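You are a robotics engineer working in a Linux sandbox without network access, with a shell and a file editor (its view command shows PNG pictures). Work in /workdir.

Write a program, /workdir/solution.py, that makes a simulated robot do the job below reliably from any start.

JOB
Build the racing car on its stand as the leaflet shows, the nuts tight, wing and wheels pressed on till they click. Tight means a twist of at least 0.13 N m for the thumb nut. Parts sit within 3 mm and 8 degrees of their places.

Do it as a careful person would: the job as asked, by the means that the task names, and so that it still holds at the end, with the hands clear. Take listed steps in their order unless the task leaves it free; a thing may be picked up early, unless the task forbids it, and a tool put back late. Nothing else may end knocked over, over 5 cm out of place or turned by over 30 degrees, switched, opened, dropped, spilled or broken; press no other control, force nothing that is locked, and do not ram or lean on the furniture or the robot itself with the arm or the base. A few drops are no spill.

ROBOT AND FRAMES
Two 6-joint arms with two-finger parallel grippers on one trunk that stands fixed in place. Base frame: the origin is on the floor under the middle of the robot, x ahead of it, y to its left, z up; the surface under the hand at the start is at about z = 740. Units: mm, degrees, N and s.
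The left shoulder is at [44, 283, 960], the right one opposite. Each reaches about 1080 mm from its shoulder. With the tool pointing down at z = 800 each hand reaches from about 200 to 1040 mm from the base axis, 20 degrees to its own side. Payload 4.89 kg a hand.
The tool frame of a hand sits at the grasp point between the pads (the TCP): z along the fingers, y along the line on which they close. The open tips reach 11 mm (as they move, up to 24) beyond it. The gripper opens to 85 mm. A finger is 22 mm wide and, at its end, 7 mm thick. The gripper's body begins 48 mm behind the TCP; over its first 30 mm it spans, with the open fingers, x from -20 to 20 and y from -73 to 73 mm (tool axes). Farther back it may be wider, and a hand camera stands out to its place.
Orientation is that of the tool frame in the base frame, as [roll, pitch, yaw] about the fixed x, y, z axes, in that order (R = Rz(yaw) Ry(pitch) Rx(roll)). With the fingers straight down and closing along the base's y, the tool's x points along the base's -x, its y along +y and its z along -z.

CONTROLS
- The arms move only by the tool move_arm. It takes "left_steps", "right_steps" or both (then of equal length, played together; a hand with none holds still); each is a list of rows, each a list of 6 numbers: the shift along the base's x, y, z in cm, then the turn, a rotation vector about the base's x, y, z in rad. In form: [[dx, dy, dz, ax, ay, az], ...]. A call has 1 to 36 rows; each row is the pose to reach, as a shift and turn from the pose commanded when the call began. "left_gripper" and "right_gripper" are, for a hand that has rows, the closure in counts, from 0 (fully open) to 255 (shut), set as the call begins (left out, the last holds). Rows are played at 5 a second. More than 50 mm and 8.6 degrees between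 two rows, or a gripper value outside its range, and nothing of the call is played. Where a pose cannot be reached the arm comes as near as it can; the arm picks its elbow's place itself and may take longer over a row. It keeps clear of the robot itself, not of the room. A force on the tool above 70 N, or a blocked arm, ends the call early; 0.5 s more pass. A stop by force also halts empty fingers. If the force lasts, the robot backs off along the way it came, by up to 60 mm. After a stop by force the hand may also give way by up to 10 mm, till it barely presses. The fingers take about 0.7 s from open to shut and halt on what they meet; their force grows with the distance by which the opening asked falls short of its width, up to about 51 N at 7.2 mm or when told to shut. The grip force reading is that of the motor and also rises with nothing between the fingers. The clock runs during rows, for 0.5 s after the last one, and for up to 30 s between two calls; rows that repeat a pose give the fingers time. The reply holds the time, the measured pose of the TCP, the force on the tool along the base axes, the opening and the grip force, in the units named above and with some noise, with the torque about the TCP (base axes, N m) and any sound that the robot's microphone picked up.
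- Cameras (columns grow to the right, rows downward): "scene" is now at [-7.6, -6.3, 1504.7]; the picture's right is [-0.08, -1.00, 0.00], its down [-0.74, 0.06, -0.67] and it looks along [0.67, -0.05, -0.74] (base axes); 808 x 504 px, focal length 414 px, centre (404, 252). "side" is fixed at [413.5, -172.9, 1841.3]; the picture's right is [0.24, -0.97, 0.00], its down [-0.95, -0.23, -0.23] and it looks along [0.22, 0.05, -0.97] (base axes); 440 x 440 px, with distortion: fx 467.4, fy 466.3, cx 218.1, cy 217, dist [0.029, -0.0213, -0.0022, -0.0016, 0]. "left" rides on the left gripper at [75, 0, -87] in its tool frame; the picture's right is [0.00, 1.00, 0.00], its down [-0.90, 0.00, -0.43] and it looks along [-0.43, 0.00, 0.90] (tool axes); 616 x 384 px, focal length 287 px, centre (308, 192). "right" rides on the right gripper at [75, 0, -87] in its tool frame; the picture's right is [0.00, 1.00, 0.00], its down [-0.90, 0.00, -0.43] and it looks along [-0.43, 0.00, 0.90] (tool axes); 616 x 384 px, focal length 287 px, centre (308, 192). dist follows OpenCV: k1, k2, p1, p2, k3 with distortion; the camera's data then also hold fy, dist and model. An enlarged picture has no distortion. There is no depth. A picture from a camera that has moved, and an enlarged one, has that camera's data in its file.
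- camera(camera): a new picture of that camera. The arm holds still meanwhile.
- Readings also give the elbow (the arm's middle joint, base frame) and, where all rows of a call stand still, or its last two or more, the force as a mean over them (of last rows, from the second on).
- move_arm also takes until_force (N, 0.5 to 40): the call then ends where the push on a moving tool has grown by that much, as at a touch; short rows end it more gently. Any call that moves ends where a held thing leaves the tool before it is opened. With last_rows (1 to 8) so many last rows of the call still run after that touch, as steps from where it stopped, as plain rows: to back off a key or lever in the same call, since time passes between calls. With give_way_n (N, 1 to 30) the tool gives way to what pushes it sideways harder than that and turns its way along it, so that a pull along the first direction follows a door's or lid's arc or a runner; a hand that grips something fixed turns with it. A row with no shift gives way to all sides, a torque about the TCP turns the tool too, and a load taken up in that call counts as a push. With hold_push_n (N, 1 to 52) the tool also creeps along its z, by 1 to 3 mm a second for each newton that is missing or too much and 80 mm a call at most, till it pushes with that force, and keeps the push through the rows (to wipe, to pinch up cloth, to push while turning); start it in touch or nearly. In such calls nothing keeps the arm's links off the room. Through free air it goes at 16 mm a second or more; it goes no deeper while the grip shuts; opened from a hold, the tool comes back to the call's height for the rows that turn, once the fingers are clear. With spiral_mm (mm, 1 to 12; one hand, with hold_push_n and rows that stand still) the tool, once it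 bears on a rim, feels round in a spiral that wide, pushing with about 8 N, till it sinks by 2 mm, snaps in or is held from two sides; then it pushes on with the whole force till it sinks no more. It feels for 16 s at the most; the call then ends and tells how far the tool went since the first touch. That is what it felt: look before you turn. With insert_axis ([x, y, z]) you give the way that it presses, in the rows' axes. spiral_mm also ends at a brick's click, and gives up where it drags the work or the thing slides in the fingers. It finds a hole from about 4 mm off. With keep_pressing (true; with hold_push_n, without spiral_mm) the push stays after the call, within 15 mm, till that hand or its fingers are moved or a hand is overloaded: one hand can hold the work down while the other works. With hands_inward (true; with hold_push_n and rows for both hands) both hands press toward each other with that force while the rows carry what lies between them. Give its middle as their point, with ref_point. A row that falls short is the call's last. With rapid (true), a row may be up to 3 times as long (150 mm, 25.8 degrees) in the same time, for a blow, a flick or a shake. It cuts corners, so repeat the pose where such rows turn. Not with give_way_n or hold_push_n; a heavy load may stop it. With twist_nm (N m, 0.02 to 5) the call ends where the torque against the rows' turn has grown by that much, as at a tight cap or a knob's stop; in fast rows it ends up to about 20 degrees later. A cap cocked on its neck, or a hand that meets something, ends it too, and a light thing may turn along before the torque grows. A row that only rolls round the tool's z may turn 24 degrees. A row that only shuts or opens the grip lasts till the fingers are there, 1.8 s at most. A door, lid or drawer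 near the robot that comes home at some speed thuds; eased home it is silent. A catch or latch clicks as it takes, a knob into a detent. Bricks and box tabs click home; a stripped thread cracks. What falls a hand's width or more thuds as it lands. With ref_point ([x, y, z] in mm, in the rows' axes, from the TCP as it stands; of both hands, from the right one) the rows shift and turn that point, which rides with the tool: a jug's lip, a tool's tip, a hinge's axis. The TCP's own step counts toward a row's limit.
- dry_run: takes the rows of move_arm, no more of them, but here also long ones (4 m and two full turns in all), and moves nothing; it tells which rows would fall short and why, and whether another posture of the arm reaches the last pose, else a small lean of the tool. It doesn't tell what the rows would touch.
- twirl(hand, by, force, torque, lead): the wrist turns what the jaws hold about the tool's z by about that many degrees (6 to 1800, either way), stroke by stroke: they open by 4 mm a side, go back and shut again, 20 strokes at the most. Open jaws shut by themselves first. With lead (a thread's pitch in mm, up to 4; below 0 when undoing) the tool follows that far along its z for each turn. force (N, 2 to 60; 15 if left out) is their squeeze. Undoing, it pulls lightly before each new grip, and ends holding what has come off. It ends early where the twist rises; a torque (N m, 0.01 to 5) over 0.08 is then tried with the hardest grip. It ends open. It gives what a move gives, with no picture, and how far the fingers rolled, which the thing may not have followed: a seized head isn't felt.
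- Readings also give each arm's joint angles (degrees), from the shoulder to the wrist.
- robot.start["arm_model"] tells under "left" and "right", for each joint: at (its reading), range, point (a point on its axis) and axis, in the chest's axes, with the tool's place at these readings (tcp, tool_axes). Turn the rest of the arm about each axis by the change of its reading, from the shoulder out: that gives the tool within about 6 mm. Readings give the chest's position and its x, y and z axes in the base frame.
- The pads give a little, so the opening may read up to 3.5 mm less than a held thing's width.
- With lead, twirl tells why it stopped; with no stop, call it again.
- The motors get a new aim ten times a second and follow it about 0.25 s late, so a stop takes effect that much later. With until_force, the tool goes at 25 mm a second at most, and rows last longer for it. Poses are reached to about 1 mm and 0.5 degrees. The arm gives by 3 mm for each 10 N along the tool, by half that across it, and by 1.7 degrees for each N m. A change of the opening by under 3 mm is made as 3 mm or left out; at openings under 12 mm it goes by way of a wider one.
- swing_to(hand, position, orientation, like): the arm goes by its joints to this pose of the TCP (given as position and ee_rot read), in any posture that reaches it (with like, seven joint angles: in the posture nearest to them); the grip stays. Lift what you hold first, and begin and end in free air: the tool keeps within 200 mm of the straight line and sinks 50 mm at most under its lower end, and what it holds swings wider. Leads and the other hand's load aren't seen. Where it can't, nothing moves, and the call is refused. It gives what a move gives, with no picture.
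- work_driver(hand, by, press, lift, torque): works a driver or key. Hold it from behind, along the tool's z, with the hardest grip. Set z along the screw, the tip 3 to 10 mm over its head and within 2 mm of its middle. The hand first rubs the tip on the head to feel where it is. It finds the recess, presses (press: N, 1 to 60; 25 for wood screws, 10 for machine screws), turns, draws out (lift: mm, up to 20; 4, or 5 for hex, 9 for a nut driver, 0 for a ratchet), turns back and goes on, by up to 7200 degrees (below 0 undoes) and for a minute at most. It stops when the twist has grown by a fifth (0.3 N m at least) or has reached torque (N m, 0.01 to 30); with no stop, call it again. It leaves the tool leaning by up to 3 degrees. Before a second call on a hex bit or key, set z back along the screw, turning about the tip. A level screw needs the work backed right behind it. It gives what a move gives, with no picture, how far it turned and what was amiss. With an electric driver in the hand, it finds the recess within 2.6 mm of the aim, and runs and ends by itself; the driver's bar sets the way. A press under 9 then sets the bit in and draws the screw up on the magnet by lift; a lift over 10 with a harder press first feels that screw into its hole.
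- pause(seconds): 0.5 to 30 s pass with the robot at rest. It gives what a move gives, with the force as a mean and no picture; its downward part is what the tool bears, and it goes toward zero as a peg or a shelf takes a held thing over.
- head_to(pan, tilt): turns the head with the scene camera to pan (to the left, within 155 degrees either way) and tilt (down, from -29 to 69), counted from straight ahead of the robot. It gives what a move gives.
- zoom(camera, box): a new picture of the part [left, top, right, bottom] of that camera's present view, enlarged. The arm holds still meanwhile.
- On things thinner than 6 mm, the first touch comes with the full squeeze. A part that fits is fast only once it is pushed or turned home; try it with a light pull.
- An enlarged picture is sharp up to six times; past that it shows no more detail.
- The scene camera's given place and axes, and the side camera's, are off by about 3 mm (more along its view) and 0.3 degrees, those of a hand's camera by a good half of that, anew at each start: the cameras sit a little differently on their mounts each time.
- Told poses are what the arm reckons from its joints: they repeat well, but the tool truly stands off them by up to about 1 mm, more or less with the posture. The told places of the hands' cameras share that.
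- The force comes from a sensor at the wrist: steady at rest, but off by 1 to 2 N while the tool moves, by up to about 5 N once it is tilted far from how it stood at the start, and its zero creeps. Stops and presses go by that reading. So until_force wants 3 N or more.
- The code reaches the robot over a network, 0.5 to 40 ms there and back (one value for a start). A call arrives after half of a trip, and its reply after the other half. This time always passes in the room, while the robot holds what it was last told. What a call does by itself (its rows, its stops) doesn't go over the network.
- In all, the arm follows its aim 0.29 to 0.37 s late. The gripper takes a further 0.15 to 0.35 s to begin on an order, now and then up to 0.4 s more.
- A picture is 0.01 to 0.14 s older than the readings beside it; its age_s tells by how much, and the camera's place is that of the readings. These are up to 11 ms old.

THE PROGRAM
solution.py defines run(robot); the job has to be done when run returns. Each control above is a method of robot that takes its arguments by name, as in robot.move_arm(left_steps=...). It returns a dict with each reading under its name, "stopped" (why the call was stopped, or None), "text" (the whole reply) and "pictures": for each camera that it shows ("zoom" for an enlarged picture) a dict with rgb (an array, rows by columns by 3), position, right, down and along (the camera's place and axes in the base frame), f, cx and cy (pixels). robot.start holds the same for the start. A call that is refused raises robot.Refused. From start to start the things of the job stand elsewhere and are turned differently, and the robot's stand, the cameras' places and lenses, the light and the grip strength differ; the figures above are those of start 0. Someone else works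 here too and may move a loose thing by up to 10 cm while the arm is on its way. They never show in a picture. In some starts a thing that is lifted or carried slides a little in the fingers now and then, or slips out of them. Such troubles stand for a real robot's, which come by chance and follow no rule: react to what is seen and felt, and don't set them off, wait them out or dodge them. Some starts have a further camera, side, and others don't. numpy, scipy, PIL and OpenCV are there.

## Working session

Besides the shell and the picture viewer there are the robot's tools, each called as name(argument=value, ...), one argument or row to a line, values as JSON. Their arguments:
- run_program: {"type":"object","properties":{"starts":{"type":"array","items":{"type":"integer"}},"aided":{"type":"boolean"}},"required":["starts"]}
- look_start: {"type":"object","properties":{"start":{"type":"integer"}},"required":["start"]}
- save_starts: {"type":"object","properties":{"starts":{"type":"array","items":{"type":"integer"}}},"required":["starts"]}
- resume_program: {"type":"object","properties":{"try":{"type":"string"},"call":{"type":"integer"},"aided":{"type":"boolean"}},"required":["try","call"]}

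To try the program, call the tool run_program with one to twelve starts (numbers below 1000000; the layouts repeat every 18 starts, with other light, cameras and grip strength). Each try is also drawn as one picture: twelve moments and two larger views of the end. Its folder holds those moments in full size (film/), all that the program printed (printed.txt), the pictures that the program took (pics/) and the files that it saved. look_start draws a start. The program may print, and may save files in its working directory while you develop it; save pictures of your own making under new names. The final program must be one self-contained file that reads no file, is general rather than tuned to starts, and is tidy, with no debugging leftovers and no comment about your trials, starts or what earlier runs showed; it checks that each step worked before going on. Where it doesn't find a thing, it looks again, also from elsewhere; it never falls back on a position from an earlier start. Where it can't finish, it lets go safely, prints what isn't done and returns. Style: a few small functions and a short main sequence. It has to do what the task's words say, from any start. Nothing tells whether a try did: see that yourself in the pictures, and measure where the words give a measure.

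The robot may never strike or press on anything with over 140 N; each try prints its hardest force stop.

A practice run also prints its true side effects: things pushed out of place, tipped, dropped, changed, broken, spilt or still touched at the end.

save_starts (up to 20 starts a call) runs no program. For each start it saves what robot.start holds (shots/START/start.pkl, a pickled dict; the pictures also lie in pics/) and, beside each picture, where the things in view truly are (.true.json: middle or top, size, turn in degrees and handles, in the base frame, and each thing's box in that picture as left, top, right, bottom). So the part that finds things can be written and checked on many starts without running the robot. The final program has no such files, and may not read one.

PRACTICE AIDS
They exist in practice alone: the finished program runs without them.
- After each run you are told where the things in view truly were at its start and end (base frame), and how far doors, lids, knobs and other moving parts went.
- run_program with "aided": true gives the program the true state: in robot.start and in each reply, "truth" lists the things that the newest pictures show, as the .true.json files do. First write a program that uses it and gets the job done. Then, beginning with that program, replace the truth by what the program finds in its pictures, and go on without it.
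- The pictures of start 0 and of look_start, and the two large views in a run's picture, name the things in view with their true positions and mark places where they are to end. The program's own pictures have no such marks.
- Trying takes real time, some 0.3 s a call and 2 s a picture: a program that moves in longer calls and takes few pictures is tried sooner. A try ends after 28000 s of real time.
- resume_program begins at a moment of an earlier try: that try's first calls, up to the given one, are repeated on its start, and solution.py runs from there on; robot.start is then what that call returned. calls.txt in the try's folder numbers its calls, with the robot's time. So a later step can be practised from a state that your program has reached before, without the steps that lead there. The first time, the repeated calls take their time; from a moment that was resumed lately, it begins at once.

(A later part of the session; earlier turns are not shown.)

```bash
cd /workdir && cat src/a_geometry.py src/b_models.py src/e_parts.py
```

```text
"""Builds the racing car on its stand, step by step as its leaflet shows.

Poses are 4x4 matrices; units are mm, degrees and N. Every thing is modelled as a few convex solids. The same
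models serve to find things by colour, to measure their poses by their edges, and to keep the hands clear of them.
"""
from contextlib import suppress
from dataclasses import dataclass
from functools import cache, cached_property
from itertools import chain, islice, product

import cv2
import numpy as np
from scipy.spatial.transform import Rotation


# ---------------------------------------------------------------- poses and solids

def shift(x=0.0, y=0.0, z=0.0):
    pose = np.eye(4)
    pose[:3, 3] = x, y, z
    return pose


def turn(axes, angles):
    pose = np.eye(4)
    pose[:3, :3] = Rotation.from_euler(axes, angles, degrees=True).as_matrix()
    return pose


def nudge(step):
    """The pose of a shift and a rotation vector (rad)."""
    pose = shift(*step[:3])
    pose[:3, :3] = Rotation.from_rotvec(step[3:]).as_matrix()
    return pose


def inverse(pose):
    return np.linalg.inv(pose)


def apply(pose, points):
    return np.asarray(points, float) @ pose[:3, :3].T + pose[:3, 3]


def heading(pose):
    return np.degrees(np.arctan2(pose[1, 0], pose[0, 0]))


def gap(a, b):
    """The shift and the rotation vector that lead from pose a to pose b."""
    return b[:3, 3] - a[:3, 3], Rotation.from_matrix(b[:3, :3] @ a[:3, :3].T).as_rotvec()


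def apart(a, b):
    """The distance and the angle between two poses."""
    move, spin = gap(a, b)
    return np.linalg.norm(move), np.degrees(np.linalg.norm(spin))


def unit(vectors):
    return vectors / np.maximum(np.linalg.norm(vectors, axis=-1, keepdims=True), 1e-9)


class Solid:
    """A convex outline swept along an axis. With low == high it is a mark on a face that looks along `facing`."""

    def __init__(self, outline, low, high, axis="z", colour=None, edges=True, facing=1):
        outline = np.array(outline, float)
        self.outline = outline[cv2.convexHull(outline.astype(np.float32), returnPoints=False).ravel()]
        self.low, self.high = sorted((low, high))
        self.roll, self.colour, self.edges, self.facing = ("xyz".index(axis) + 1) % 3, colour, edges, facing
        sides = np.roll(self.outline, -1, 0) - self.outline
        self.lengths = np.linalg.norm(sides, axis=1)
        self.along = self.place(unit(sides), 0)
        self.outward = self.place(unit(sides[:, ::-1] * [1, -1]), 0)
        self.up = self.place(np.zeros((1, 2)), 1)[0]
        self.corners = np.vstack([self.place(self.outline, self.low), self.place(self.outline, self.high)])
        self.least, self.most = self.corners.min(0), self.corners.max(0)

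    def place(self, flat, height):
        return np.roll(np.c_[flat, np.broadcast_to(height, len(flat))], self.roll, axis=1)

    def beyond(self, other, eye):
        """Whether it lies on a side of another solid that is turned away from the eye."""
        return ((self.least > other.most - 0.01) & (eye < self.least)
                | (self.most < other.least + 0.01) & (eye > self.most)).any()

    def planes(self):
        normals = np.vstack([self.outward, self.up, -self.up])
        return np.c_[normals, (normals @ self.corners.T).max(1)]

    def edge_samples(self, spacing):
        """Rows of a point, the edge's direction, the normals of both faces, and whether the edge is sharp."""
        rows, flat = [], self.low == self.high
        ends = np.cumsum(self.lengths)
        count = max(int(ends[-1] / spacing), 12)
        for run in (np.arange(count) + 0.5) * ends[-1] / count:
            i = np.searchsorted(ends, run)
            foot = self.corners[i] + self.along[i] * (run - ends[i] + self.lengths[i])
            if flat:
                rows.append([*foot, *self.along[i], *self.up * self.facing, *self.up * self.facing, 1])
            else:
                rows.append([*foot, *self.along[i], *self.outward[i], *-self.up, 1])
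                rows.append([*foot + self.up * (self.high - self.low), *self.along[i], *self.outward[i], *self.up, 1])
        for i, rise in product(range(len(ends)), np.arange(spacing / 2, self.high - self.low, spacing)):
            a, b = self.outward[i - 1], self.outward[i]
            rows.append([*self.corners[i] + self.up * rise, *self.up, *a, *b, a @ b < 0.75])
        return rows


def rounded(u0, u1, v0, v1, radius, steps=4):
    arc = np.linspace(0, np.pi / 2, steps + 1)
    middles = ((u1 - radius, v1 - radius), (u0 + radius, v1 - radius), (u0 + radius, v0 + radius),
               (u1 - radius, v0 + radius))
    points = [(u + radius * np.cos(a + k * np.pi / 2), v + radius * np.sin(a + k * np.pi / 2))
              for k, (u, v) in enumerate(middles) for a in arc]
    return np.unique(np.round(points, 3), axis=0)


def box(x0, x1, y0, y1, z0, z1, colour=None, radius=0.0, **options):
    return Solid(rounded(*sorted((x0, x1)), *sorted((y0, y1)), radius), z0, z1, "z", colour, **options)


def rod(axis, u, v, radius, low, high, colour=None, **options):
    """A cylinder; u and v are the two coordinates that follow its axis in the order x, y, z."""
    outline = rounded(u - radius, u + radius, v - radius, v + radius, radius, 4 if radius < 6 else 7)
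    return Solid(outline, low, high, axis, colour, **options)


class Model:
    """The shape of a thing in its own frame; its main body comes first."""

    def __init__(self, *solids, spacing=1.5):
        self.solids, self.spacing = solids, spacing
        self.bodies = [s for s in solids if s.high > s.low]
        planes = [s.planes() for s in self.bodies]
        self.planes = np.vstack(planes).astype(np.float32)
        self.first = np.cumsum([0] + [len(p) for p in planes[:-1]])
        self.corners = np.vstack([s.corners for s in self.bodies])
        self.low, self.high = self.corners.min(0), self.corners.max(0)
        self.middle, self.reach = (self.low + self.high) / 2, np.linalg.norm(self.high - self.low) / 2

    @cached_property
    def edges(self):
        return np.array([row for s in self.solids if s.edges for row in s.edge_samples(self.spacing)])

    @cached_property
    def points(self):
        return np.vstack([self.corners[::2], [row[:3] for s in self.bodies for row in s.edge_samples(7)]])

    def distance(self, points):
        """How far points lie outside the model at least; below zero inside."""
        heights = points.astype(np.float32) @ self.planes[:, :3].T - self.planes[:, 3]
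        return np.maximum.reduceat(heights, self.first, axis=1).min(1)

    def hides(self, eye, points):
        """Which points lie behind the model as seen from the eye."""
        rays = (points - eye).astype(np.float32)
        slope = rays @ self.planes[:, :3].T + np.float32(1e-6)
        cross = (self.planes[:, 3] - 0.05 - self.planes[:, :3] @ eye).astype(np.float32) / slope
        enter = np.maximum.reduceat(np.where(slope < 0, cross, 0), self.first, axis=1)
        leave = np.minimum.reduceat(np.where(slope > 0, cross, 1), self.first, axis=1)
        return ((np.minimum(leave, 1) - enter) * np.linalg.norm(rays, axis=1)[:, None] > 0.3).any(1)


def collide(one, pose_one, other, pose_other, margin):
    """Whether two models come nearer to each other than the margin."""
    if np.linalg.norm(apply(pose_one, one.middle) - apply(pose_other, other.middle)) > one.reach + other.reach + margin:
        return False
    relative = inverse(pose_other) @ pose_one
    for source, target, pose in ((one, other, relative), (other, one, inverse(relative))):
        points = apply(pose, source.points)
        points = points[((points > target.low - margin) & (points < target.high + margin)).all(1)]
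        if len(points) and target.distance(points).min() < margin:
            return True
    return False


# ---------------------------------------------------------------- the kit

BOTH = (-1, 1)


def pocket(x, y, half_x, half_y, top):
    """A walled recess on the deck for a part of this half length and half width."""
    a, b = half_x + 0.45, half_y + 0.45
    rims = [box(x - a - w, x + a + w, y - b - w, y + b + w, z, z) for w, z in
            ((3.1, top), (3.1, 43), (0, 43), (0, top - 1.15))]
    ends = [box(x + s * (a + 0.1), x + s * (a + 3), y - b - 3, y + b + 3, 43, top - 1.15, edges=False) for s in BOTH]
    sides = [box(x - a, x + a, y + s * (b + 0.1), y + s * (b + 3), 43, top - 1.15, edges=False) for s in BOTH]
    return rims + ends + sides


def labels(x0, x1, half_y, z0, z1, colour):
    """Patches of a colour on both sides of a part."""
    return [Solid(rounded(z0, z1, x0, x1, 0), s * half_y, s * half_y, "y", colour, facing=s) for s in BOTH]


def axle_unit(s):
    """Gearbox, tower, hubs, shock absorbers and axles at the front (-1) or the rear (1)."""
    solids = [box(s * 88.3, s * 111.4, -17.6, 17.6, 43, 67.4, "dark", 2),
              box(s * 91.1, s * 108.8, -49.8, 49.8, 43, 47.1, "dark", 1),
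              box(s * 111.8, s * 114.3, -30.8, 30.8, 63.5, 87.4, "dark"),
              box(s * 97, s * 103, -47, 47, 53, 65, edges=False)]
    for t in BOTH:
        solids += [box(s * 93, s * 106.9, t * 46.5, t * 55.4, 44.1, 66.6, "dark", 2),
                   Solid([(t * y, z) for y, z in ((23.4, 78.8), (28.6, 81.2), (42.6, 51.2), (37.4, 48.8))],
                         s * 104, s * 111, "x", edges=False),
                   rod("y", 55.9, s * 100, 3, t * 55.4, t * 70.5), rod("z", s * 100.1, t * 11, 1.65, 67.7, 67.7)]
    return solids


# The chassis's frame lies on the table under the middle of the stand, with x towards the car's rear.
STUDS = ((-73, 24), (45, 24))
CHASSIS = Model(
    box(-87.8, 87.8, -45.6, 45.6, 40, 43, "dark", 3), box(-136.7, -87.8, -22.8, 22.8, 40, 43, "dark", 2),
    box(87.8, 114, -22.8, 22.8, 40, 43, edges=False), box(114.2, 129.8, -29, 29, 86.5, 89.8, "dark", 1),
    *pocket(-14, 24, 48, 17, 49.8), *pocket(-56, -25, 17, 8, 49.8), *pocket(-12, -25, 15, 11, 49.8),
    *pocket(28, -25, 15, 13, 49.8), *pocket(70, 0, 13, 22, 55.8), *axle_unit(-1), *axle_unit(1),
    rod("z", 69, -37, 6.45, 43, 58.6), *[rod("z", x, y, 4.1, 43, 64.9) for x, y in STUDS],
    *[rod("z", x, y, 1.95, 64.9, 76) for x, y in STUDS], *[rod("z", 124, s * 22, 2.75, 89.8, 100) for s in BOTH],
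    *[rod("z", -128, s * 15, 2.75, 43, 66) for s in BOTH], spacing=2.5)
STAND = Model(box(-64.3, 64.3, -48, 48, 0, 8), box(-50.5, 50.5, -38, 38, 8, 40), box(-35, 35, -54.5, 54.5, 28, 42.5))
LEAFLET = Model(Solid([(0, 180), (265, 325), (265, 327), (0, 374)], -210, 210, "y", "white"), spacing=8)
RACK = Model(box(-38, 38, -24, 42, -36, -22))
BLOCK = Model(rod("z", 0, 0, 27, -8, 2), rod("z", 0, 0, 9, 2, 14))

# A part's frame has the chassis's axes once the part is in place.
CONTROLLER = Model(box(-14.95, 14.95, -12.9, 12.9, 0, 14, "dark", 1.5),
                   *[box(-13.65, 13.65, k * 3.84 - 0.9, k * 3.84 + 0.9, 14, 22.75, "red") for k in range(-3, 4)])
RECEIVER = Model(box(-14.85, 14.85, -10.85, 10.85, 0, 18.45, "yellow", 1.5),
                 box(8.5, 13.6, -8.55, 8.55, 18.75, 18.75, "dark"), box(-12, 5.1, -8.55, 8.55, 18.5, 18.5, "white"))
SERVO = Model(box(-16.95, 16.95, -7.9, 7.9, 0, 27.5, "purple", 1.5), rod("z", -8, 0, 5.3, 27.5, 31, "dark"),
              box(-22.9, -2.9, -3.1, 3.1, 31, 33.3, "white", 2.8), *labels(-12.1, 12.1, 7.9, 10.9, 22, "metal"))
MOTOR = Model(rod("y", 13, 0, 13.05, -13.8, 13.8, "green"), rod("y", 13, 0, 4.2, -22, 22),
              *[rod("y", 13, 0, 12.9, s * 13.8, s * 20.65, "metal") for s in BOTH])
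BATTERY = Model(box(-47.8, 47.8, -16.85, 16.85, 0, 21.9, "white", 2),
                *[box(s * 7.4, s * 36.6, -16.85, 16.85, 21.9, 21.9, "blue") for s in BOTH],
                *labels(-36.6, -7.4, 16.85, 1.5, 21.9, "blue"), *labels(7.4, 36.6, 16.85, 1.5, 21.9, "blue"))
STRAP = Model(box(-66, 66, -8, 8, 0, 3.2, "orange", 3), box(-21.8, 21.8, -5.8, 5.8, 3.2, 14.5, "orange", 1.5),
              *[rod("z", s * 59, 0, 2.55, 3.2, 3.2) for s in BOTH])
NUT = Model(rod("z", 0, 0, 9.2, 2.9, 12.9, "yellow"),
            *[rod("z", 0, 0, 9.2, z, z, "brass", edges=False) for z in (2.9, 12.9)], rod("z", 0, 0, 6, 0, 2.9, "brass"),
            rod("z", 0, 0, 2.1, 12.95, 12.95), rod("z", 0, 0, 2.1, -0.05, -0.05, facing=-1), spacing=1.0)
AERIAL = Model(rod("z", 0, 0, 2.7, 0, 16), rod("z", 0, 0, 4.45, 16, 33, "dark"), rod("z", 0, 0, 3, 33, 36, edges=False),
               rod("z", 0, 0, 1.85, 36, 112.5, "pink"), rod("z", 0, 0, 2.1, 112.5, 120, "dark"))
WING = Model(box(-17, 15, -52, 52, 0, 4, "white"), box(-14.8, 14.7, -4.85, 4.85, 4, 16, "white", 1),
             Solid([(0, 15), (4, 15), (12, 27.6), (9, 27.6)], -52, 52, "y", "white"),
             *[Solid([(0, -17), (7.2, -17), (20.1, 6.1), (20.1, 29), (0, 29)], s * 52, s * 55, "y", "red")
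               for s in BOTH], *[rod("z", 0, s * 22, 3.1, 4, 4) for s in BOTH])
BUMPER = Model(box(-10, 10, -46, 46, 0, 16.35, "grey", 9), *[rod("z", 0, s * 15, 3.2, 16.4, 16.4) for s in BOTH])
WHEEL = Model(rod("y", 0, 0, 27.7, -10.3, 10.3, "dark"), rod("y", 0, 0, 25.9, -11.9, 11.9, "dark"),
              rod("y", 0, 0, 18.9, -11.95, -11.95, "yellow", facing=-1), rod("y", 0, 0, 18.9, 11.95, 11.95, "dark"))


# ---------------------------------------------------------------- the gripper

WIDEST = 85.2
CAMERA = shift(75, 0, -87) @ turn("zy", (90, -25.5))
# The camera's case, the plug and the wrist, with room to spare.
BULK = Model(box(40, 102, -24, 24, -125, -76), box(-58, -30, -21, 21, -127, -77), rod("z", 0, 0, 44, -305, -96))


def tip(opening):
    """How far the finger tips reach beyond the tool's origin."""
    return np.sqrt(57.5 ** 2 - (opening / 2 - 5.5) ** 2) - 33


@cache
def gripper(opening):
    inner, end, shut = opening / 2, tip(opening), 1 - opening / WIDEST
    knuckle = (70 - 8 * shut ** 2, -92 + 25 * shut)
    solids = [Solid([(-20, -48), (20, -48), (43, -80), (43, -100), (-43, -100), (-43, -80)], -20, 20, "x"),
              rod("z", 0, 0, 38, -205, -98), box(-54, -30, -17, 17, -123, -81), box(30, 70, -6, 6, -127, -100)]
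    for s in BOTH:
        links = [(inner, end - 38), (inner + 13, end - 37), (inner + 31, end - 44), (knuckle[0] + 1, knuckle[1] + 4),
                 (knuckle[0] - 5, knuckle[1] - 5), (14, -86), (8, -80)]
        solids += [box(-11, 11, s * inner, s * (inner + 7.5), end - 37.5, end),
                   box(-7.5, 7.5, s * (inner + 7), s * (inner + 13.5), end - 40, end - 6),
                   Solid([(s * y, z) for y, z in links], -17, 17, "x")]
    return Model(*solids)


def pads(opening):
    """The edges of both finger tips that the hand's camera sees."""
    inner, end = opening / 2, tip(opening)
    face = [(end - 37.5, -11), (end - 37.5, 11), *rounded(end - 20, end, -11, 11, 3.6)]
    flanks = [rounded(*sorted((s * (inner + 1.45), s * (inner + 6.65))), end - 37.45, end - 3.6, 0) for s in BOTH]
    return Model(*[Solid(face, s * inner, s * (inner + 1.45), "y") for s in BOTH],
                 *[Solid(flank, 11, 11, "x") for flank in flanks], spacing=0.7)


# ---------------------------------------------------------------- the parts and their places

ONE_WAY = [np.eye(4)]
TWO_WAYS = [np.eye(4), turn("z", 180)]
UP = np.array([0.0, 0.0, 1.0])


SIDES, ENDS, BACK = (("x", 90), ("x", -90)), (("y", 90), ("y", -90)), (("x", 180),)


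def any_way(axis):
    return [turn(axis, angle) for angle in range(0, 360, 15)]


@dataclass(eq=False)
class Kind:
    """A sort of part."""
    name: str
    model: Model
    colour: str             # the colour by which it is spotted
    twins: list             # turns that make no difference to it
    grips: list             # points to grip, each with the axis along which the fingers close and the width there
    tumbles: tuple          # turns from its usual way to lie to the other ones
    travel: float           # how far it slides into its place
    short: float = 0.0      # how much of that is left to do once it has been led in
    push: float = 3.0       # the force with which it is led in; more would tip the car or twist it in the fingers
    snaps: bool = False     # whether it is pressed home from there before it is let go
    inward: tuple = (0, 0, -1)
    plain: float = 0.5      # the score from which it counts as plainly seen
    count: int = 1
    holder: Model = None    # what it stands in until it is taken

    def on_table(self, turned):
        return shift(z=-apply(turned, self.model.corners)[:, 2].min()) @ turned

    @cached_property
    def rests(self):
        """Its ways to lie, the usual one first, each as a pose over the table and the yaw after which it repeats."""
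        poses = [shift(z=-(self.holder or self.model).low[2]), *(self.on_table(turn(*way)) for way in self.tumbles)]
        return [(pose, 360 // sum((pose @ twin)[2, :3] @ pose[2, :3] > 0.99 for twin in self.twins)) for pose in poses]

    def tumbled(self, pose):
        """By how many degrees a pose is off the usual way to lie."""
        return min(np.degrees(np.arccos(np.clip((pose @ twin)[2, 2], -1, 1))) for twin in self.twins)

    def leaning(self, rest):
        """Poses just over the table, level or on an edge, from which it falls into a rest."""
        yield shift(z=4) @ rest
        corners, middle = apply(rest, self.model.corners), apply(rest, self.model.middle)
        foot = corners[corners[:, 2] < 1] - middle
        for angle, yaw in product((30, 45, 60), range(0, 360, 90)):
            leant = turn("zy", (yaw, angle))
            if apply(leant, foot)[:, 0].max() > 0.2 * np.linalg.norm(apply(leant, foot)[:, ::2], axis=1).max():
                yield shift(z=4) @ self.on_table(leant @ rest)

    @cached_property
    def holds(self):
        """The ways to hold it: the tool's pose in its frame, the width there, and how poor a hold that is."""
        holds = []
        for rank, (point, axis, width) in enumerate(self.grips):
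            for lean, roll, aside, depth in product(range(0, 360, 15), (0, 180), (0, -7, 7), (9, 6, 3, 1, -1.5)):
                facing = turn("x", 90 * (axis == "z")) @ turn("zyz", (roll, 180 + lean, 90 * (axis == "x")))
                hold = shift(*point) @ facing @ shift(aside, 0, depth - tip(width))
                covers = depth + (6 - abs(aside) / 2) * abs(np.sin(np.radians(2 * lean))) >= 3
                if covers and not collide(self.model, np.eye(4), gripper(round(width + 4)), hold, 1.2):
                    holds.append((hold, width, 2 * (9 - depth) + 2 * abs(aside) + rank))
        return holds


@dataclass(eq=False)
class Thing:
    """A part with its pose. It is `sure` once a hand has seen it there from near by."""
    kind: Kind
    pose: np.ndarray
    sure: bool = False

    @property
    def middle(self):
        return apply(self.pose, self.kind.model.middle)

    @property
    def bottom(self):
        return apply(self.pose, self.kind.model.corners)[:, 2].min()

    def holder(self):
        stands = self.kind.holder and abs(self.pose[2, 3] + self.kind.holder.low[2] - TABLE) < 2.5
        return [(self.kind.holder, self.pose)] if stands else []


chassis = Kind("chassis", CHASSIS, "dark", ONE_WAY, [((-12, -3.5, 48), "y", 20.1)], (("x", 0),), 3,
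               plain=0.35, holder=STAND)
controller = Kind("controller", CONTROLLER, "red", TWO_WAYS,
                  [((0, 0, 13), "y", 25.8), ((0, 0, 13), "x", 29.9), ((0, 0, 11.4), "z", 22.7)],
                  (SIDES[0], ENDS[0], *BACK), 7, push=5.5)
receiver = Kind("receiver", RECEIVER, "yellow", ONE_WAY,
                [((0, 0, 12.5), "y", 21.7), ((0, 0, 12.5), "x", 29.7), ((0, 0, 9.3), "z", 18.6)],
                SIDES + ENDS + BACK, 7, push=5.5)
servo = Kind("servo", SERVO, "purple", ONE_WAY,
             [((0, 0, 19), "y", 15.8), ((0, 0, 16), "x", 33.9), ((0, 0, 8), "x", 33.9), ((13, 0, 13.75), "z", 27.5)],
             (*SIDES, ("y", 90), ("y", -79)), 7, push=5)
motor = Kind("motor", MOTOR, "green", TWO_WAYS,
             [((0, 0, 21.5), "y", 44), *[((0, y, 13), "x", 26.1) for y in (0, -8, 8)]], SIDES[:1], 11.5)
battery = Kind("battery", BATTERY, "blue", TWO_WAYS,
               [*[((x, 0, 15), "y", 33.8) for x in (0, -28, 28)], ((0, 10, 11), "z", 22)], (SIDES[0], ENDS[0], *BACK),
               7, push=5.5)
strap = Kind("strap", STRAP, "orange", TWO_WAYS,
             [*[((x, 0, 11.5), "y", 11.6) for x in (0, -12, 12)], ((0, 0, 1.6), "y", 16), ((0, 3, 7.25), "z", 14.5),
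              *[((x, 3, 1.6), "z", 3.2) for x in (-42, 42)]],
             (("x", 101), *BACK), 11, push=4.5)
nut = Kind("thumb nut", NUT, "yellow", any_way("z"), [((0, 0, z), "y", 18.9) for z in (7, 5)], (SIDES[0], *BACK), 8,
           short=3.7, push=4, count=2)
aerial = Kind("aerial", AERIAL, "pink", any_way("z"), [((0, 0, 104), "y", 4.4), ((0, 0, 27), "y", 9.8)],
              (("x", 91.5),), 16, plain=0.35, holder=BLOCK)
wing = Kind("wing", WING, "white", ONE_WAY,
            [((0, 0, 12.5), "y", 9.7), *[((5.3, y, 6), "x", 44.6) for y in (0, -30, 30)]],
            SIDES + ENDS[:1] + BACK, 10.2, short=2, snaps=True)
bumper = Kind("bumper", BUMPER, "grey", TWO_WAYS,
              [((0, 0, 13), "x", 20), *[((0, s * 38.5, 15), "x", 20) for s in BOTH],
               *[((4, y, 8.2), "z", 16.4) for y in (0, -26, 26)]],
              ENDS[:1], 23, short=18)
wheel = Kind("wheel", WHEEL, "dark", any_way("y"), [((0, 0, 0), "x", 55.4), ((0, 0, 21), "y", 23.8)],
             (("x", 0), *SIDES), 15, short=4, push=5, snaps=True, inward=(0, 1, 0), count=4, holder=RACK)
# The easiest to tell come first, so that what they cover is not taken for one of the others.
KINDS = (wheel, battery, strap, wing, servo, motor, controller, aerial, receiver, nut, bumper)

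# The leaflet's steps, with the seats in the chassis's frame.
STEPS = [(controller, shift(28, -25, 43)), (receiver, shift(-12, -25, 43)), (servo, shift(-56, -25, 43)),
         (motor, shift(70, 0, 44.5)), (battery, shift(-14, 24, 43)), (strap, shift(-14, 24, 65)),
         *[(nut, shift(x, y, 68.2)) for x, y in STUDS],
         (aerial, shift(69, -37, 43)), (wing, shift(124, 0, 89.8)), (bumper, shift(-128, 0, 43)),
         *[(wheel, shift(x, s * 67.4, 56) @ turn("z", 90 + s * 90)) for x in (100, -100) for s in BOTH]]
```

```bash
cd /workdir && cat src/c_vision.py
```

```text
# ---------------------------------------------------------------- seeing

WOOD = np.array([190, 160, 115])
# Ranges of hue, saturation and brightness, once the table top has been given the colour WOOD.
# Further ranges are what a colour looks like in glare or in deep shade.
COLOURS = {"wood": [(26, 50, 0.22, 0.56, 0.25, 9)],
           "yellow": [(31, 64, 0.6, 1, 0.14, 9), (46, 75, 0.3, 1, 0.72, 9), (38, 70, 0.2, 1, 0.96, 9)],
           "brass": [(31, 64, 0.6, 1, 0.14, 9), (42, 75, 0.2, 1, 0.72, 9), (0, 360, 0, 0.25, 0.76, 9)],
           "orange": [(12, 32, 0.56, 1, 0.2, 9), (8, 25, 0.33, 1, 0.55, 9), (8, 31, 0.33, 1, 0.7, 9)],
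           "red": [(-16, 14, 0.42, 1, 0.12, 9)], "pink": [(-45, 3, 0.25, 1, 0.3, 9)],
           "purple": [(250, 318, 0.22, 1, 0.12, 9)], "green": [(90, 155, 0.25, 1, 0.12, 9)],
           "blue": [(200, 238, 0.3, 1, 0.12, 9), (200, 245, 0.15, 1, 0.8, 9)],
           "white": [(0, 360, 0, 0.22, 0.45, 9)], "grey": [(0, 360, 0, 0.26, 0.1, 0.75)],
           "metal": [(0, 360, 0, 0.45, 0, 9)],
           "dark": [(0, 360, 0, 0.3, 0, 0.45), (0, 360, 0, 0.42, 0, 0.25), (0, 360, 0, 1, 0, 0.14)]}


def coloured(rgb, colour):
    hue, saturation, value = cv2.split(cv2.cvtColor(np.maximum(rgb, 0) / np.float32(255), cv2.COLOR_RGB2HSV))
    return np.any([((hue - h0) % 360 <= h1 - h0) & (s0 <= saturation) & (saturation <= s1) & (v0 <= value)
                   & (value <= v1) for h0, h1, s0, s1, v0, v1 in COLOURS[colour]], axis=0)


class View:
    """A picture and the pose of its camera. `blockers` are the models and poses of known things that may hide others."""

    def __init__(self, rgb, focal, centre, pose, blockers=()):
        self.rgb, self.focal, self.centre, self.pose = rgb, focal, np.array(centre, float), pose
        self.blockers, self.size = list(blockers), np.array(rgb.shape[1::-1])

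    def behind(self, blockers):
        return View(self.rgb, self.focal, self.centre, self.pose, blockers)

    def local(self, pose, points):
        return apply(inverse(self.pose) @ pose, points)

    def pixels(self, local):
        return local[..., :2] / np.maximum(local[..., 2:], 1) * self.focal + self.centre

    def cut(self, point, radius, grain):
        """A small view of all within the radius of a point, with pixels of `grain` mm there."""
        local = self.local(np.eye(4), point)
        scale = local[2] / self.focal / grain
        half = int(radius * np.linalg.norm(local) / local[2] / grain)
        corner = half - self.pixels(local) * scale
        rgb = cv2.GaussianBlur(self.rgb, (0, 0), 0.4 / scale) if scale < 0.7 else self.rgb
        rgb = cv2.warpAffine(rgb, np.c_[np.eye(2) * scale, corner], (2 * half + 1,) * 2, borderValue=(-1, -1, -1))
        return View(rgb, self.focal * scale, self.centre * scale + corner, self.pose, self.blockers)

    def paint(self, model, pose, canvas, ink):
        """Draws the solids of a model, each with the value that `ink` gives for it, if any."""
        relative, eye = inverse(self.pose) @ pose, apply(inverse(pose), self.pose[:3, 3])
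        for solid in sorted(model.solids, key=lambda solid: not solid.beyond(model.solids[0], eye)):
            corners, value = apply(relative, solid.corners), ink(solid)
            front, back = corners[corners[:, 2] > 10], corners[corners[:, 2] <= 10]
            if not value or not len(front):
                continue
            cuts = front[:, None] + (back - front[:, None]) * (front[:, None, 2:] - 10) / (front[:, None] - back)[..., 2:]
            outline = self.pixels(np.vstack([front, cuts.reshape(-1, 3)]))
            cv2.fillConvexPoly(canvas, cv2.convexHull(np.round(outline * 8).astype(np.int32)), value, shift=3)
        return canvas

    def hidden(self, level):
        """Where the picture shows nothing, or a known thing that reaches higher than the level."""
        canvas = np.uint8(self.rgb[..., 0] < 0)
        for model, pose in self.blockers:
            self.paint(model, pose, canvas, lambda solid: int(apply(pose, solid.corners)[:, 2].max() > level))
        return cv2.dilate(canvas, np.ones((3, 3))) > 0

    def from_above(self, mask, points):
        """The values of a mask where these points of the room appear."""
        spots = self.pixels(self.local(np.eye(4), points)).astype(np.float32)
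        shown = np.float32(mask & ~self.hidden(points[0, 0, 2]))
        return cv2.remap(shown, spots[..., 0], spots[..., 1], cv2.INTER_LINEAR)

    def visible(self, model, pose, most=700):
        """The edge samples of a model that should show in this picture."""
        edges, eye = model.edges, apply(inverse(pose), self.pose[:3, 3])
        first, second = ((edges[:, k:k + 3] * (eye - edges[:, :3])).sum(1) > 0 for k in (6, 9))
        local = self.local(pose, edges[:, :3])
        inside = (np.abs(self.pixels(local) - self.size / 2) < self.size / 2 - 6).all(1) & (local[:, 2] > 30)
        edges = edges[inside & np.where(edges[:, 12] > 0, first | second, first != second)]
        edges = edges[np.unique(np.linspace(0, len(edges) - 1, min(most, len(edges))).astype(int))]
        for other, where in [(model, pose), *(b for b in self.blockers if b[0] is not model)]:
            to_other = inverse(where)
            edges = edges[~other.hides(apply(to_other, self.pose[:3, 3]), apply(to_other @ pose, edges[:, :3]))]
        return edges


class Camera:
    """Takes the pictures of one camera, tinted so that the table top has the colour WOOD."""

    def __init__(self, robot, name):
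        self.robot, self.name, self.first, self.gains = robot, name, robot.start["pictures"][name], None

    def view(self, picture, pose):
        rgb = picture["rgb"].astype(np.float32)
        sample = rgb[::4, ::4]
        if self.gains is None:
            warm = sample[(sample[..., 0] > 90) & (sample[..., 0] > 1.25 * sample[..., 2])]
            self.gains = np.float32(WOOD / np.median(warm, axis=0) if len(warm) > 400 else (1, 1, 1))
        wood = sample[coloured(sample * self.gains, "wood")] * self.gains
        exposure = WOOD[0] / np.percentile(wood[:, 0], 60) if len(wood) > 400 else 1
        centre = picture["cx"] - 0.5, picture["cy"] - 0.5
        return View(rgb * self.gains * np.float32(exposure), picture["f"], centre, pose)

    def snap(self, pose, points=None):
        """A new view from the camera at this pose; given points, an enlarged one that shows them."""
        if points is None:
            return self.view(self.robot.camera(camera=self.name)["pictures"][self.name], pose)
        whole = View(self.first["rgb"], self.first["f"], (self.first["cx"], self.first["cy"]), pose)
        spots = whole.pixels(whole.local(np.eye(4), points))
        span = whole.size * np.clip((np.ptp(spots, axis=0) / whole.size).max(), 0.25, 1)
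        corner = np.clip((spots.min(0) + spots.max(0) - span) / 2, 0, whole.size - span)
        frame = [int(edge) for edge in (*corner, *corner + span)]
        return self.view(self.robot.zoom(camera=self.name, box=frame)["pictures"]["zoom"], pose)


def around(point, radius):
    """Points on a ball, to frame a picture with."""
    return point + radius * np.vstack([np.eye(3), -np.eye(3), unit(np.array(list(product(BOTH, repeat=3))))])


PROFILE = np.arange(-17, 18)


def edge_evidence(view, edges, pose, reach):
    """Looks across each edge sample for steps in the picture.

    Gives the samples in the camera's frame, the direction across each, the mm per profile step, and per step the
    exact place and the weight of a colour step there.
    """
    local = view.local(pose, edges[:, :3])
    spots, scale = view.pixels(local), view.focal / local[:, 2]
    along = unit(view.pixels(view.local(pose, edges[:, :3] + 0.1 * edges[:, 3:6])) - spots)
    across = along[:, ::-1] * [1, -1]
    stride = max(0.8, reach * np.median(scale) / 14)
    smooth = cv2.GaussianBlur(np.sqrt(view.rgb + 8) * 20, (0, 0), stride)
    line = spots[:, None] + across[:, None] * PROFILE[:, None] * stride
    lines = [np.float32(line + along[:, None] * k * stride) for k in (-2.5, 0, 2.5)]
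    left, middle, right = (cv2.remap(smooth, g[..., 0], g[..., 1], cv2.INTER_LINEAR, borderMode=cv2.BORDER_REPLICATE)
                           for g in lines)
    profile = (left + middle + right) / 3
    slope = np.linalg.norm(profile[:, 2:] - profile[:, :-2], axis=2) / 2
    before, here, after = slope[:, :-2], slope[:, 1:-1], slope[:, 2:]
    peak = (here > before) & (here >= after)
    places = PROFILE[2:-2] + peak * (before - after) / np.minimum(2 * (before - 2 * here + after), -1e-6)
    strength = np.maximum(here - np.linalg.norm(left - right, axis=2)[:, 2:-2] / 5, 0) ** 3
    direction = np.c_[across, -(across * local[:, :2]).sum(1) / local[:, 2]]
    return local, direction, stride / scale, places, peak * strength / (strength + 3.5 ** 3)


def edge_rows(sights, pivot, motion, correction, reach):
    """Stacks the evidence of all sights with how each edge moves as the thing (6) and the camera's mount (6) do."""
    stacks = []
    for view, model, pose, moves in sights:
        view = View(view.rgb, view.focal, view.centre, view.pose @ correction, view.blockers)
        pose = motion @ pose if moves else pose
        edges = view.visible(model, pose)
        if len(edges) > 5:
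            local, direction, *evidence = edge_evidence(view, edges, pose, reach)
            to_pivot = inverse(motion @ pivot) @ view.pose
            point, way = apply(to_pivot, local), direction @ to_pivot[:3, :3].T * moves
            stacks.append((np.c_[way, np.cross(point, way), -direction, -np.cross(local, direction)], *evidence))
    return [np.concatenate(column) for column in zip(*stacks)]


def best_guess(slopes, grain, weights, spread):
    """Of many random steps within the spread, the one that puts most edges on colour steps."""
    steps = np.random.default_rng(0).uniform(-1.6, 1.6, (3000, len(spread))) * spread
    steps *= np.linspace(0, 1, len(steps))[:, None] ** 0.2
    some = np.arange(0, len(grain), len(grain) // 300 + 1)
    near = np.pad(cv2.GaussianBlur(np.float32(weights[some]), (7, 1), 1.4), ((0, 0), (1, 1)), constant_values=0.03)
    index = np.clip(np.round(steps @ slopes[some].T / grain[some]) + near.shape[1] // 2, 0, near.shape[1] - 1)
    scores = near[np.arange(len(some)), index.astype(int)].mean(1)
    return steps[np.argmax(scores * (1 - 0.01 * ((steps / spread) ** 2).sum(1)))]


def align(sights, pivot, spread, mount_spread=(0,) * 6):
    """Moves a thing until its edges lie on those in the pictures.

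    A sight is a view, a model, its pose and whether it moves with the thing. The spreads say how far the thing may be
    off along and about the pivot's axes, and the camera on its mount (mm, degrees). Gives the thing's motion in the
    base frame, the mount's correction, and the share of the edges that were found.
    """
    spread = np.maximum(np.r_[spread, mount_spread], 1e-3) * np.tile(np.repeat([1, np.pi / 180], 3), 2)
    widest = 2 * max(spread[:3].max(), spread[6:9].max(), 1)
    state, share = np.zeros(12), 0.0
    for stage, reach in enumerate((widest, widest / 2, 1.4, 0.9, 0.6)):
        rows = edge_rows(sights, pivot, pivot @ nudge(state[:6]) @ inverse(pivot), nudge(state[6:]), reach)
        if not rows:
            break
        slopes, grain, places, weights = rows
        step = best_guess(slopes, grain, weights, spread) if stage == 0 else np.zeros(12)
        for width in np.geomspace(0.25 * reach, 0.15 * reach, 5):
            width = np.maximum(width, 0.8 * grain)
            miss = places * grain[:, None] - (slopes @ step)[:, None]
            pull = weights * np.exp(-0.5 * (miss / width[:, None]) ** 2)
            total = pull.sum(1)
            weighted = slopes.T * total / (total + 0.15) / width ** 2 / 8
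            step += np.linalg.solve(weighted @ slopes + np.diag(spread ** -2),
                                    weighted @ ((pull * miss).sum(1) / (total + 1e-9)) - (state + step) / spread ** 2)
        state, share = state + step, np.minimum(total, 1).mean()
    return pivot @ nudge(state[:6]) @ inverse(pivot), nudge(state[6:]), share


def measure(views, model, pose, spread, pivot=None):
    """The pose of a thing that is roughly known, and the share of its edges that were found."""
    pivot = shift(*apply(pose, model.middle)) if pivot is None else pivot
    motion, _, share = align([(view, model, pose, True) for view in views], pivot, spread)
    return motion @ pose, share


def likeness(view, model, colour, poses, slack):
    """How well the model's colours match at each pose, shifted level by up to the slack; scores with poses."""
    grain = max(0.8, model.reach / 45)
    middle = apply(poses[0], model.middle)
    patch = view.cut(middle, model.reach + 6 + slack, grain)
    names = list(dict.fromkeys([colour] + [solid.colour for solid in model.solids if solid.colour]))
    inks = {name: number + 1 for number, name in enumerate(names)}
    hidden = patch.behind(shape for shape in view.blockers if shape[0] is not LEAFLET).hidden(middle[2])
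    masks = np.float32(np.dstack([np.where(hidden, 0.3, coloured(patch.rgb, name)) for name in names]))
    border, found = int(slack / grain), []
    for pose in poses:
        drawn = patch.paint(model, pose, np.zeros(masks.shape[:2], np.uint8), lambda solid: inks.get(solid.colour))
        areas = np.float32(drawn[..., None] == np.arange(1, len(names) + 1))
        roots = np.sqrt(areas.sum((0, 1)) + 10)
        template = areas / roots / (areas.sum((0, 1)) / roots + 1e-6).sum()
        ring = (cv2.dilate(drawn, np.ones((9, 9))) > 0) & (cv2.dilate(drawn, np.ones((3, 3))) == 0)
        template[..., 0] -= 0.7 * ring / max(ring.sum(), 1)
        template = template[border:len(template) - border, border:len(template) - border]
        _, score, _, spot = cv2.minMaxLoc(cv2.matchTemplate(masks, np.float32(template), cv2.TM_CCORR))
        pixel = patch.pixels(patch.local(pose, model.middle)) + spot - border
        ray = patch.pose[:3, :3] @ np.r_[(pixel - patch.centre) / patch.focal, 1]
        start, eye = apply(pose, model.middle), patch.pose[:3, 3]
        found.append((score, shift(*eye + ray * (start[2] - eye[2]) / ray[2] - start) @ pose))
    return found


def ranked(matches):
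    """Scores with what they belong to, the best first."""
    return sorted(matches, key=lambda match: -match[0])


TABLE = 740.0
TABLE_GRID = np.stack(np.meshgrid(np.arange(200.0, 1150, 3), np.arange(-660.0, 660, 3), TABLE), -1)[:, :, 0]


def colour_spots(view, colour, height, size, most):
    """Points at a height over the table where a colour stands out most from its surroundings, at least `size` apart."""
    points = TABLE_GRID + (0, 0, height)
    mask = view.from_above(coloured(view.rgb, colour), points)
    amount = cv2.GaussianBlur(mask, (0, 0), size / 9) - cv2.blur(mask, (size, size))
    spots = []
    while len(spots) < most and amount.max() > 0.06:
        spots.append(points[np.unravel_index(amount.argmax(), amount.shape)])
        amount[np.linalg.norm(points - spots[-1], axis=2) < size] = 0
    return spots


def verdict(views, model, colour, pose, spread=(2, 2, 0, 0, 0, 4)):
    """How well a thing shows at a pose that is about right, by its colours and edges, and its exact pose."""
    pose, share = measure(views, model, pose, spread)
    return np.mean([likeness(view, model, colour, [pose], 0)[0][0] + share for view in views]) / 2, pose


def agreement(view, model, pose):
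    """The area in which a view shows the colours that a thing would have at a pose."""
    patch, area = view.cut(apply(pose, model.middle), model.reach + 6, 0.5), 0
    inks = {name: number for number, name in enumerate({solid.colour for solid in model.solids} - {None}, 1)}
    drawn = patch.paint(model, pose, np.zeros(patch.rgb.shape[:2], np.uint8), lambda solid: inks.get(solid.colour))
    for name, ink in inks.items():
        area += 0.25 * (coloured(patch.rgb, name) & (drawn == ink)).sum()
    return area


def way_round(views, model, pose):
    """The pose of a thing; for a plain box, the half turn of it that its marks plainly speak for, if any."""
    if len(model.bodies) > 1:
        return pose
    turns = [(0, pose @ shift(*model.middle) @ turn(axis, 180) @ shift(*-model.middle)) for axis in "xyz"]
    return ranked((lead + sum(agreement(view, model, way) for view in views), way)
                  for lead, way in [(30, pose), *turns])[0][1]


def recognise(views, model, colour, point, rests, slack):
    """The best match of a thing near a point of the table, as a score and a pose; `rests` are its ways to lie."""
    matches = [(0.0, shift(*point) @ rests[0][0])]
    spreads = [(off, off, 0, 0, 0, 5) for off in ((3.5, 7) if 45 < model.reach < 100 else (3.5,))]
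    for rest, period in rests:
        poses = [shift(*point) @ turn("z", yaw) @ rest for yaw in range(0, period, 10)]
        poses = [shift(*point[:2] - apply(pose, model.middle)[:2]) @ pose for pose in poses]
        found = ranked(likeness(views[0], model, colour, poses, slack))
        found = [pose for score, pose in found if score > max(0.25, found[0][0] - 0.12)]
        for _ in range(3):
            matches += [verdict(views, model, colour, pose, spread) for pose, spread in product(found[:1], spreads)]
            found = [pose for pose in found if 35 < apart(pose, found[0])[1] < period - 35]
    return ranked(matches)[0]


def tumble(views, model, colour, pose, angle, count, slack):
    """Turns a thing at random by about the angle (rad) and finds each turn where the views agree; the best first."""
    middle, eyes, matches = apply(pose, model.middle), np.array([view.pose[:3, 3] for view in views]), []
    poses = [nudge([*middle, *spin]) @ shift(*-middle) @ pose
             for spin in np.random.default_rng(0).normal(0, angle, (count, 3))]
    for turned, *sightings in zip(poses, *(likeness(view, model, colour, poses, slack) for view in views)):
        rays = unit(np.array([apply(seen, model.middle) for _, seen in sightings]) - eyes)
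        across = np.eye(3) - rays[:, None] * rays[..., None]
        point = np.linalg.solve(across.sum(0) + 1e-6 * np.eye(3), (across @ eyes[..., None]).sum(0))[:, 0]
        miss = np.linalg.norm(across[0] @ (point - eyes[0]))
        matches.append((np.mean([score for score, _ in sightings]) - miss / 30, shift(*point - middle) @ turned))
    return ranked(matches)


def recognise_askew(views, model, colour, pose, slack):
    """The best match of a thing that may lie at any height and slant near a pose, from two views or more."""
    matches = []
    for _, rough in tumble(views, model, colour, pose, 2, 700, slack)[:8]:
        closer = tumble(views, model, colour, rough, 0.15, 40, 8)[0][1]
        closer = measure(views, model, closer, (2, 2, 2, 5, 5, 5))[0]
        matches.append(verdict(views, model, colour, closer, (1, 1, 1, 2, 2, 2)))
    return ranked(matches)[0]
```

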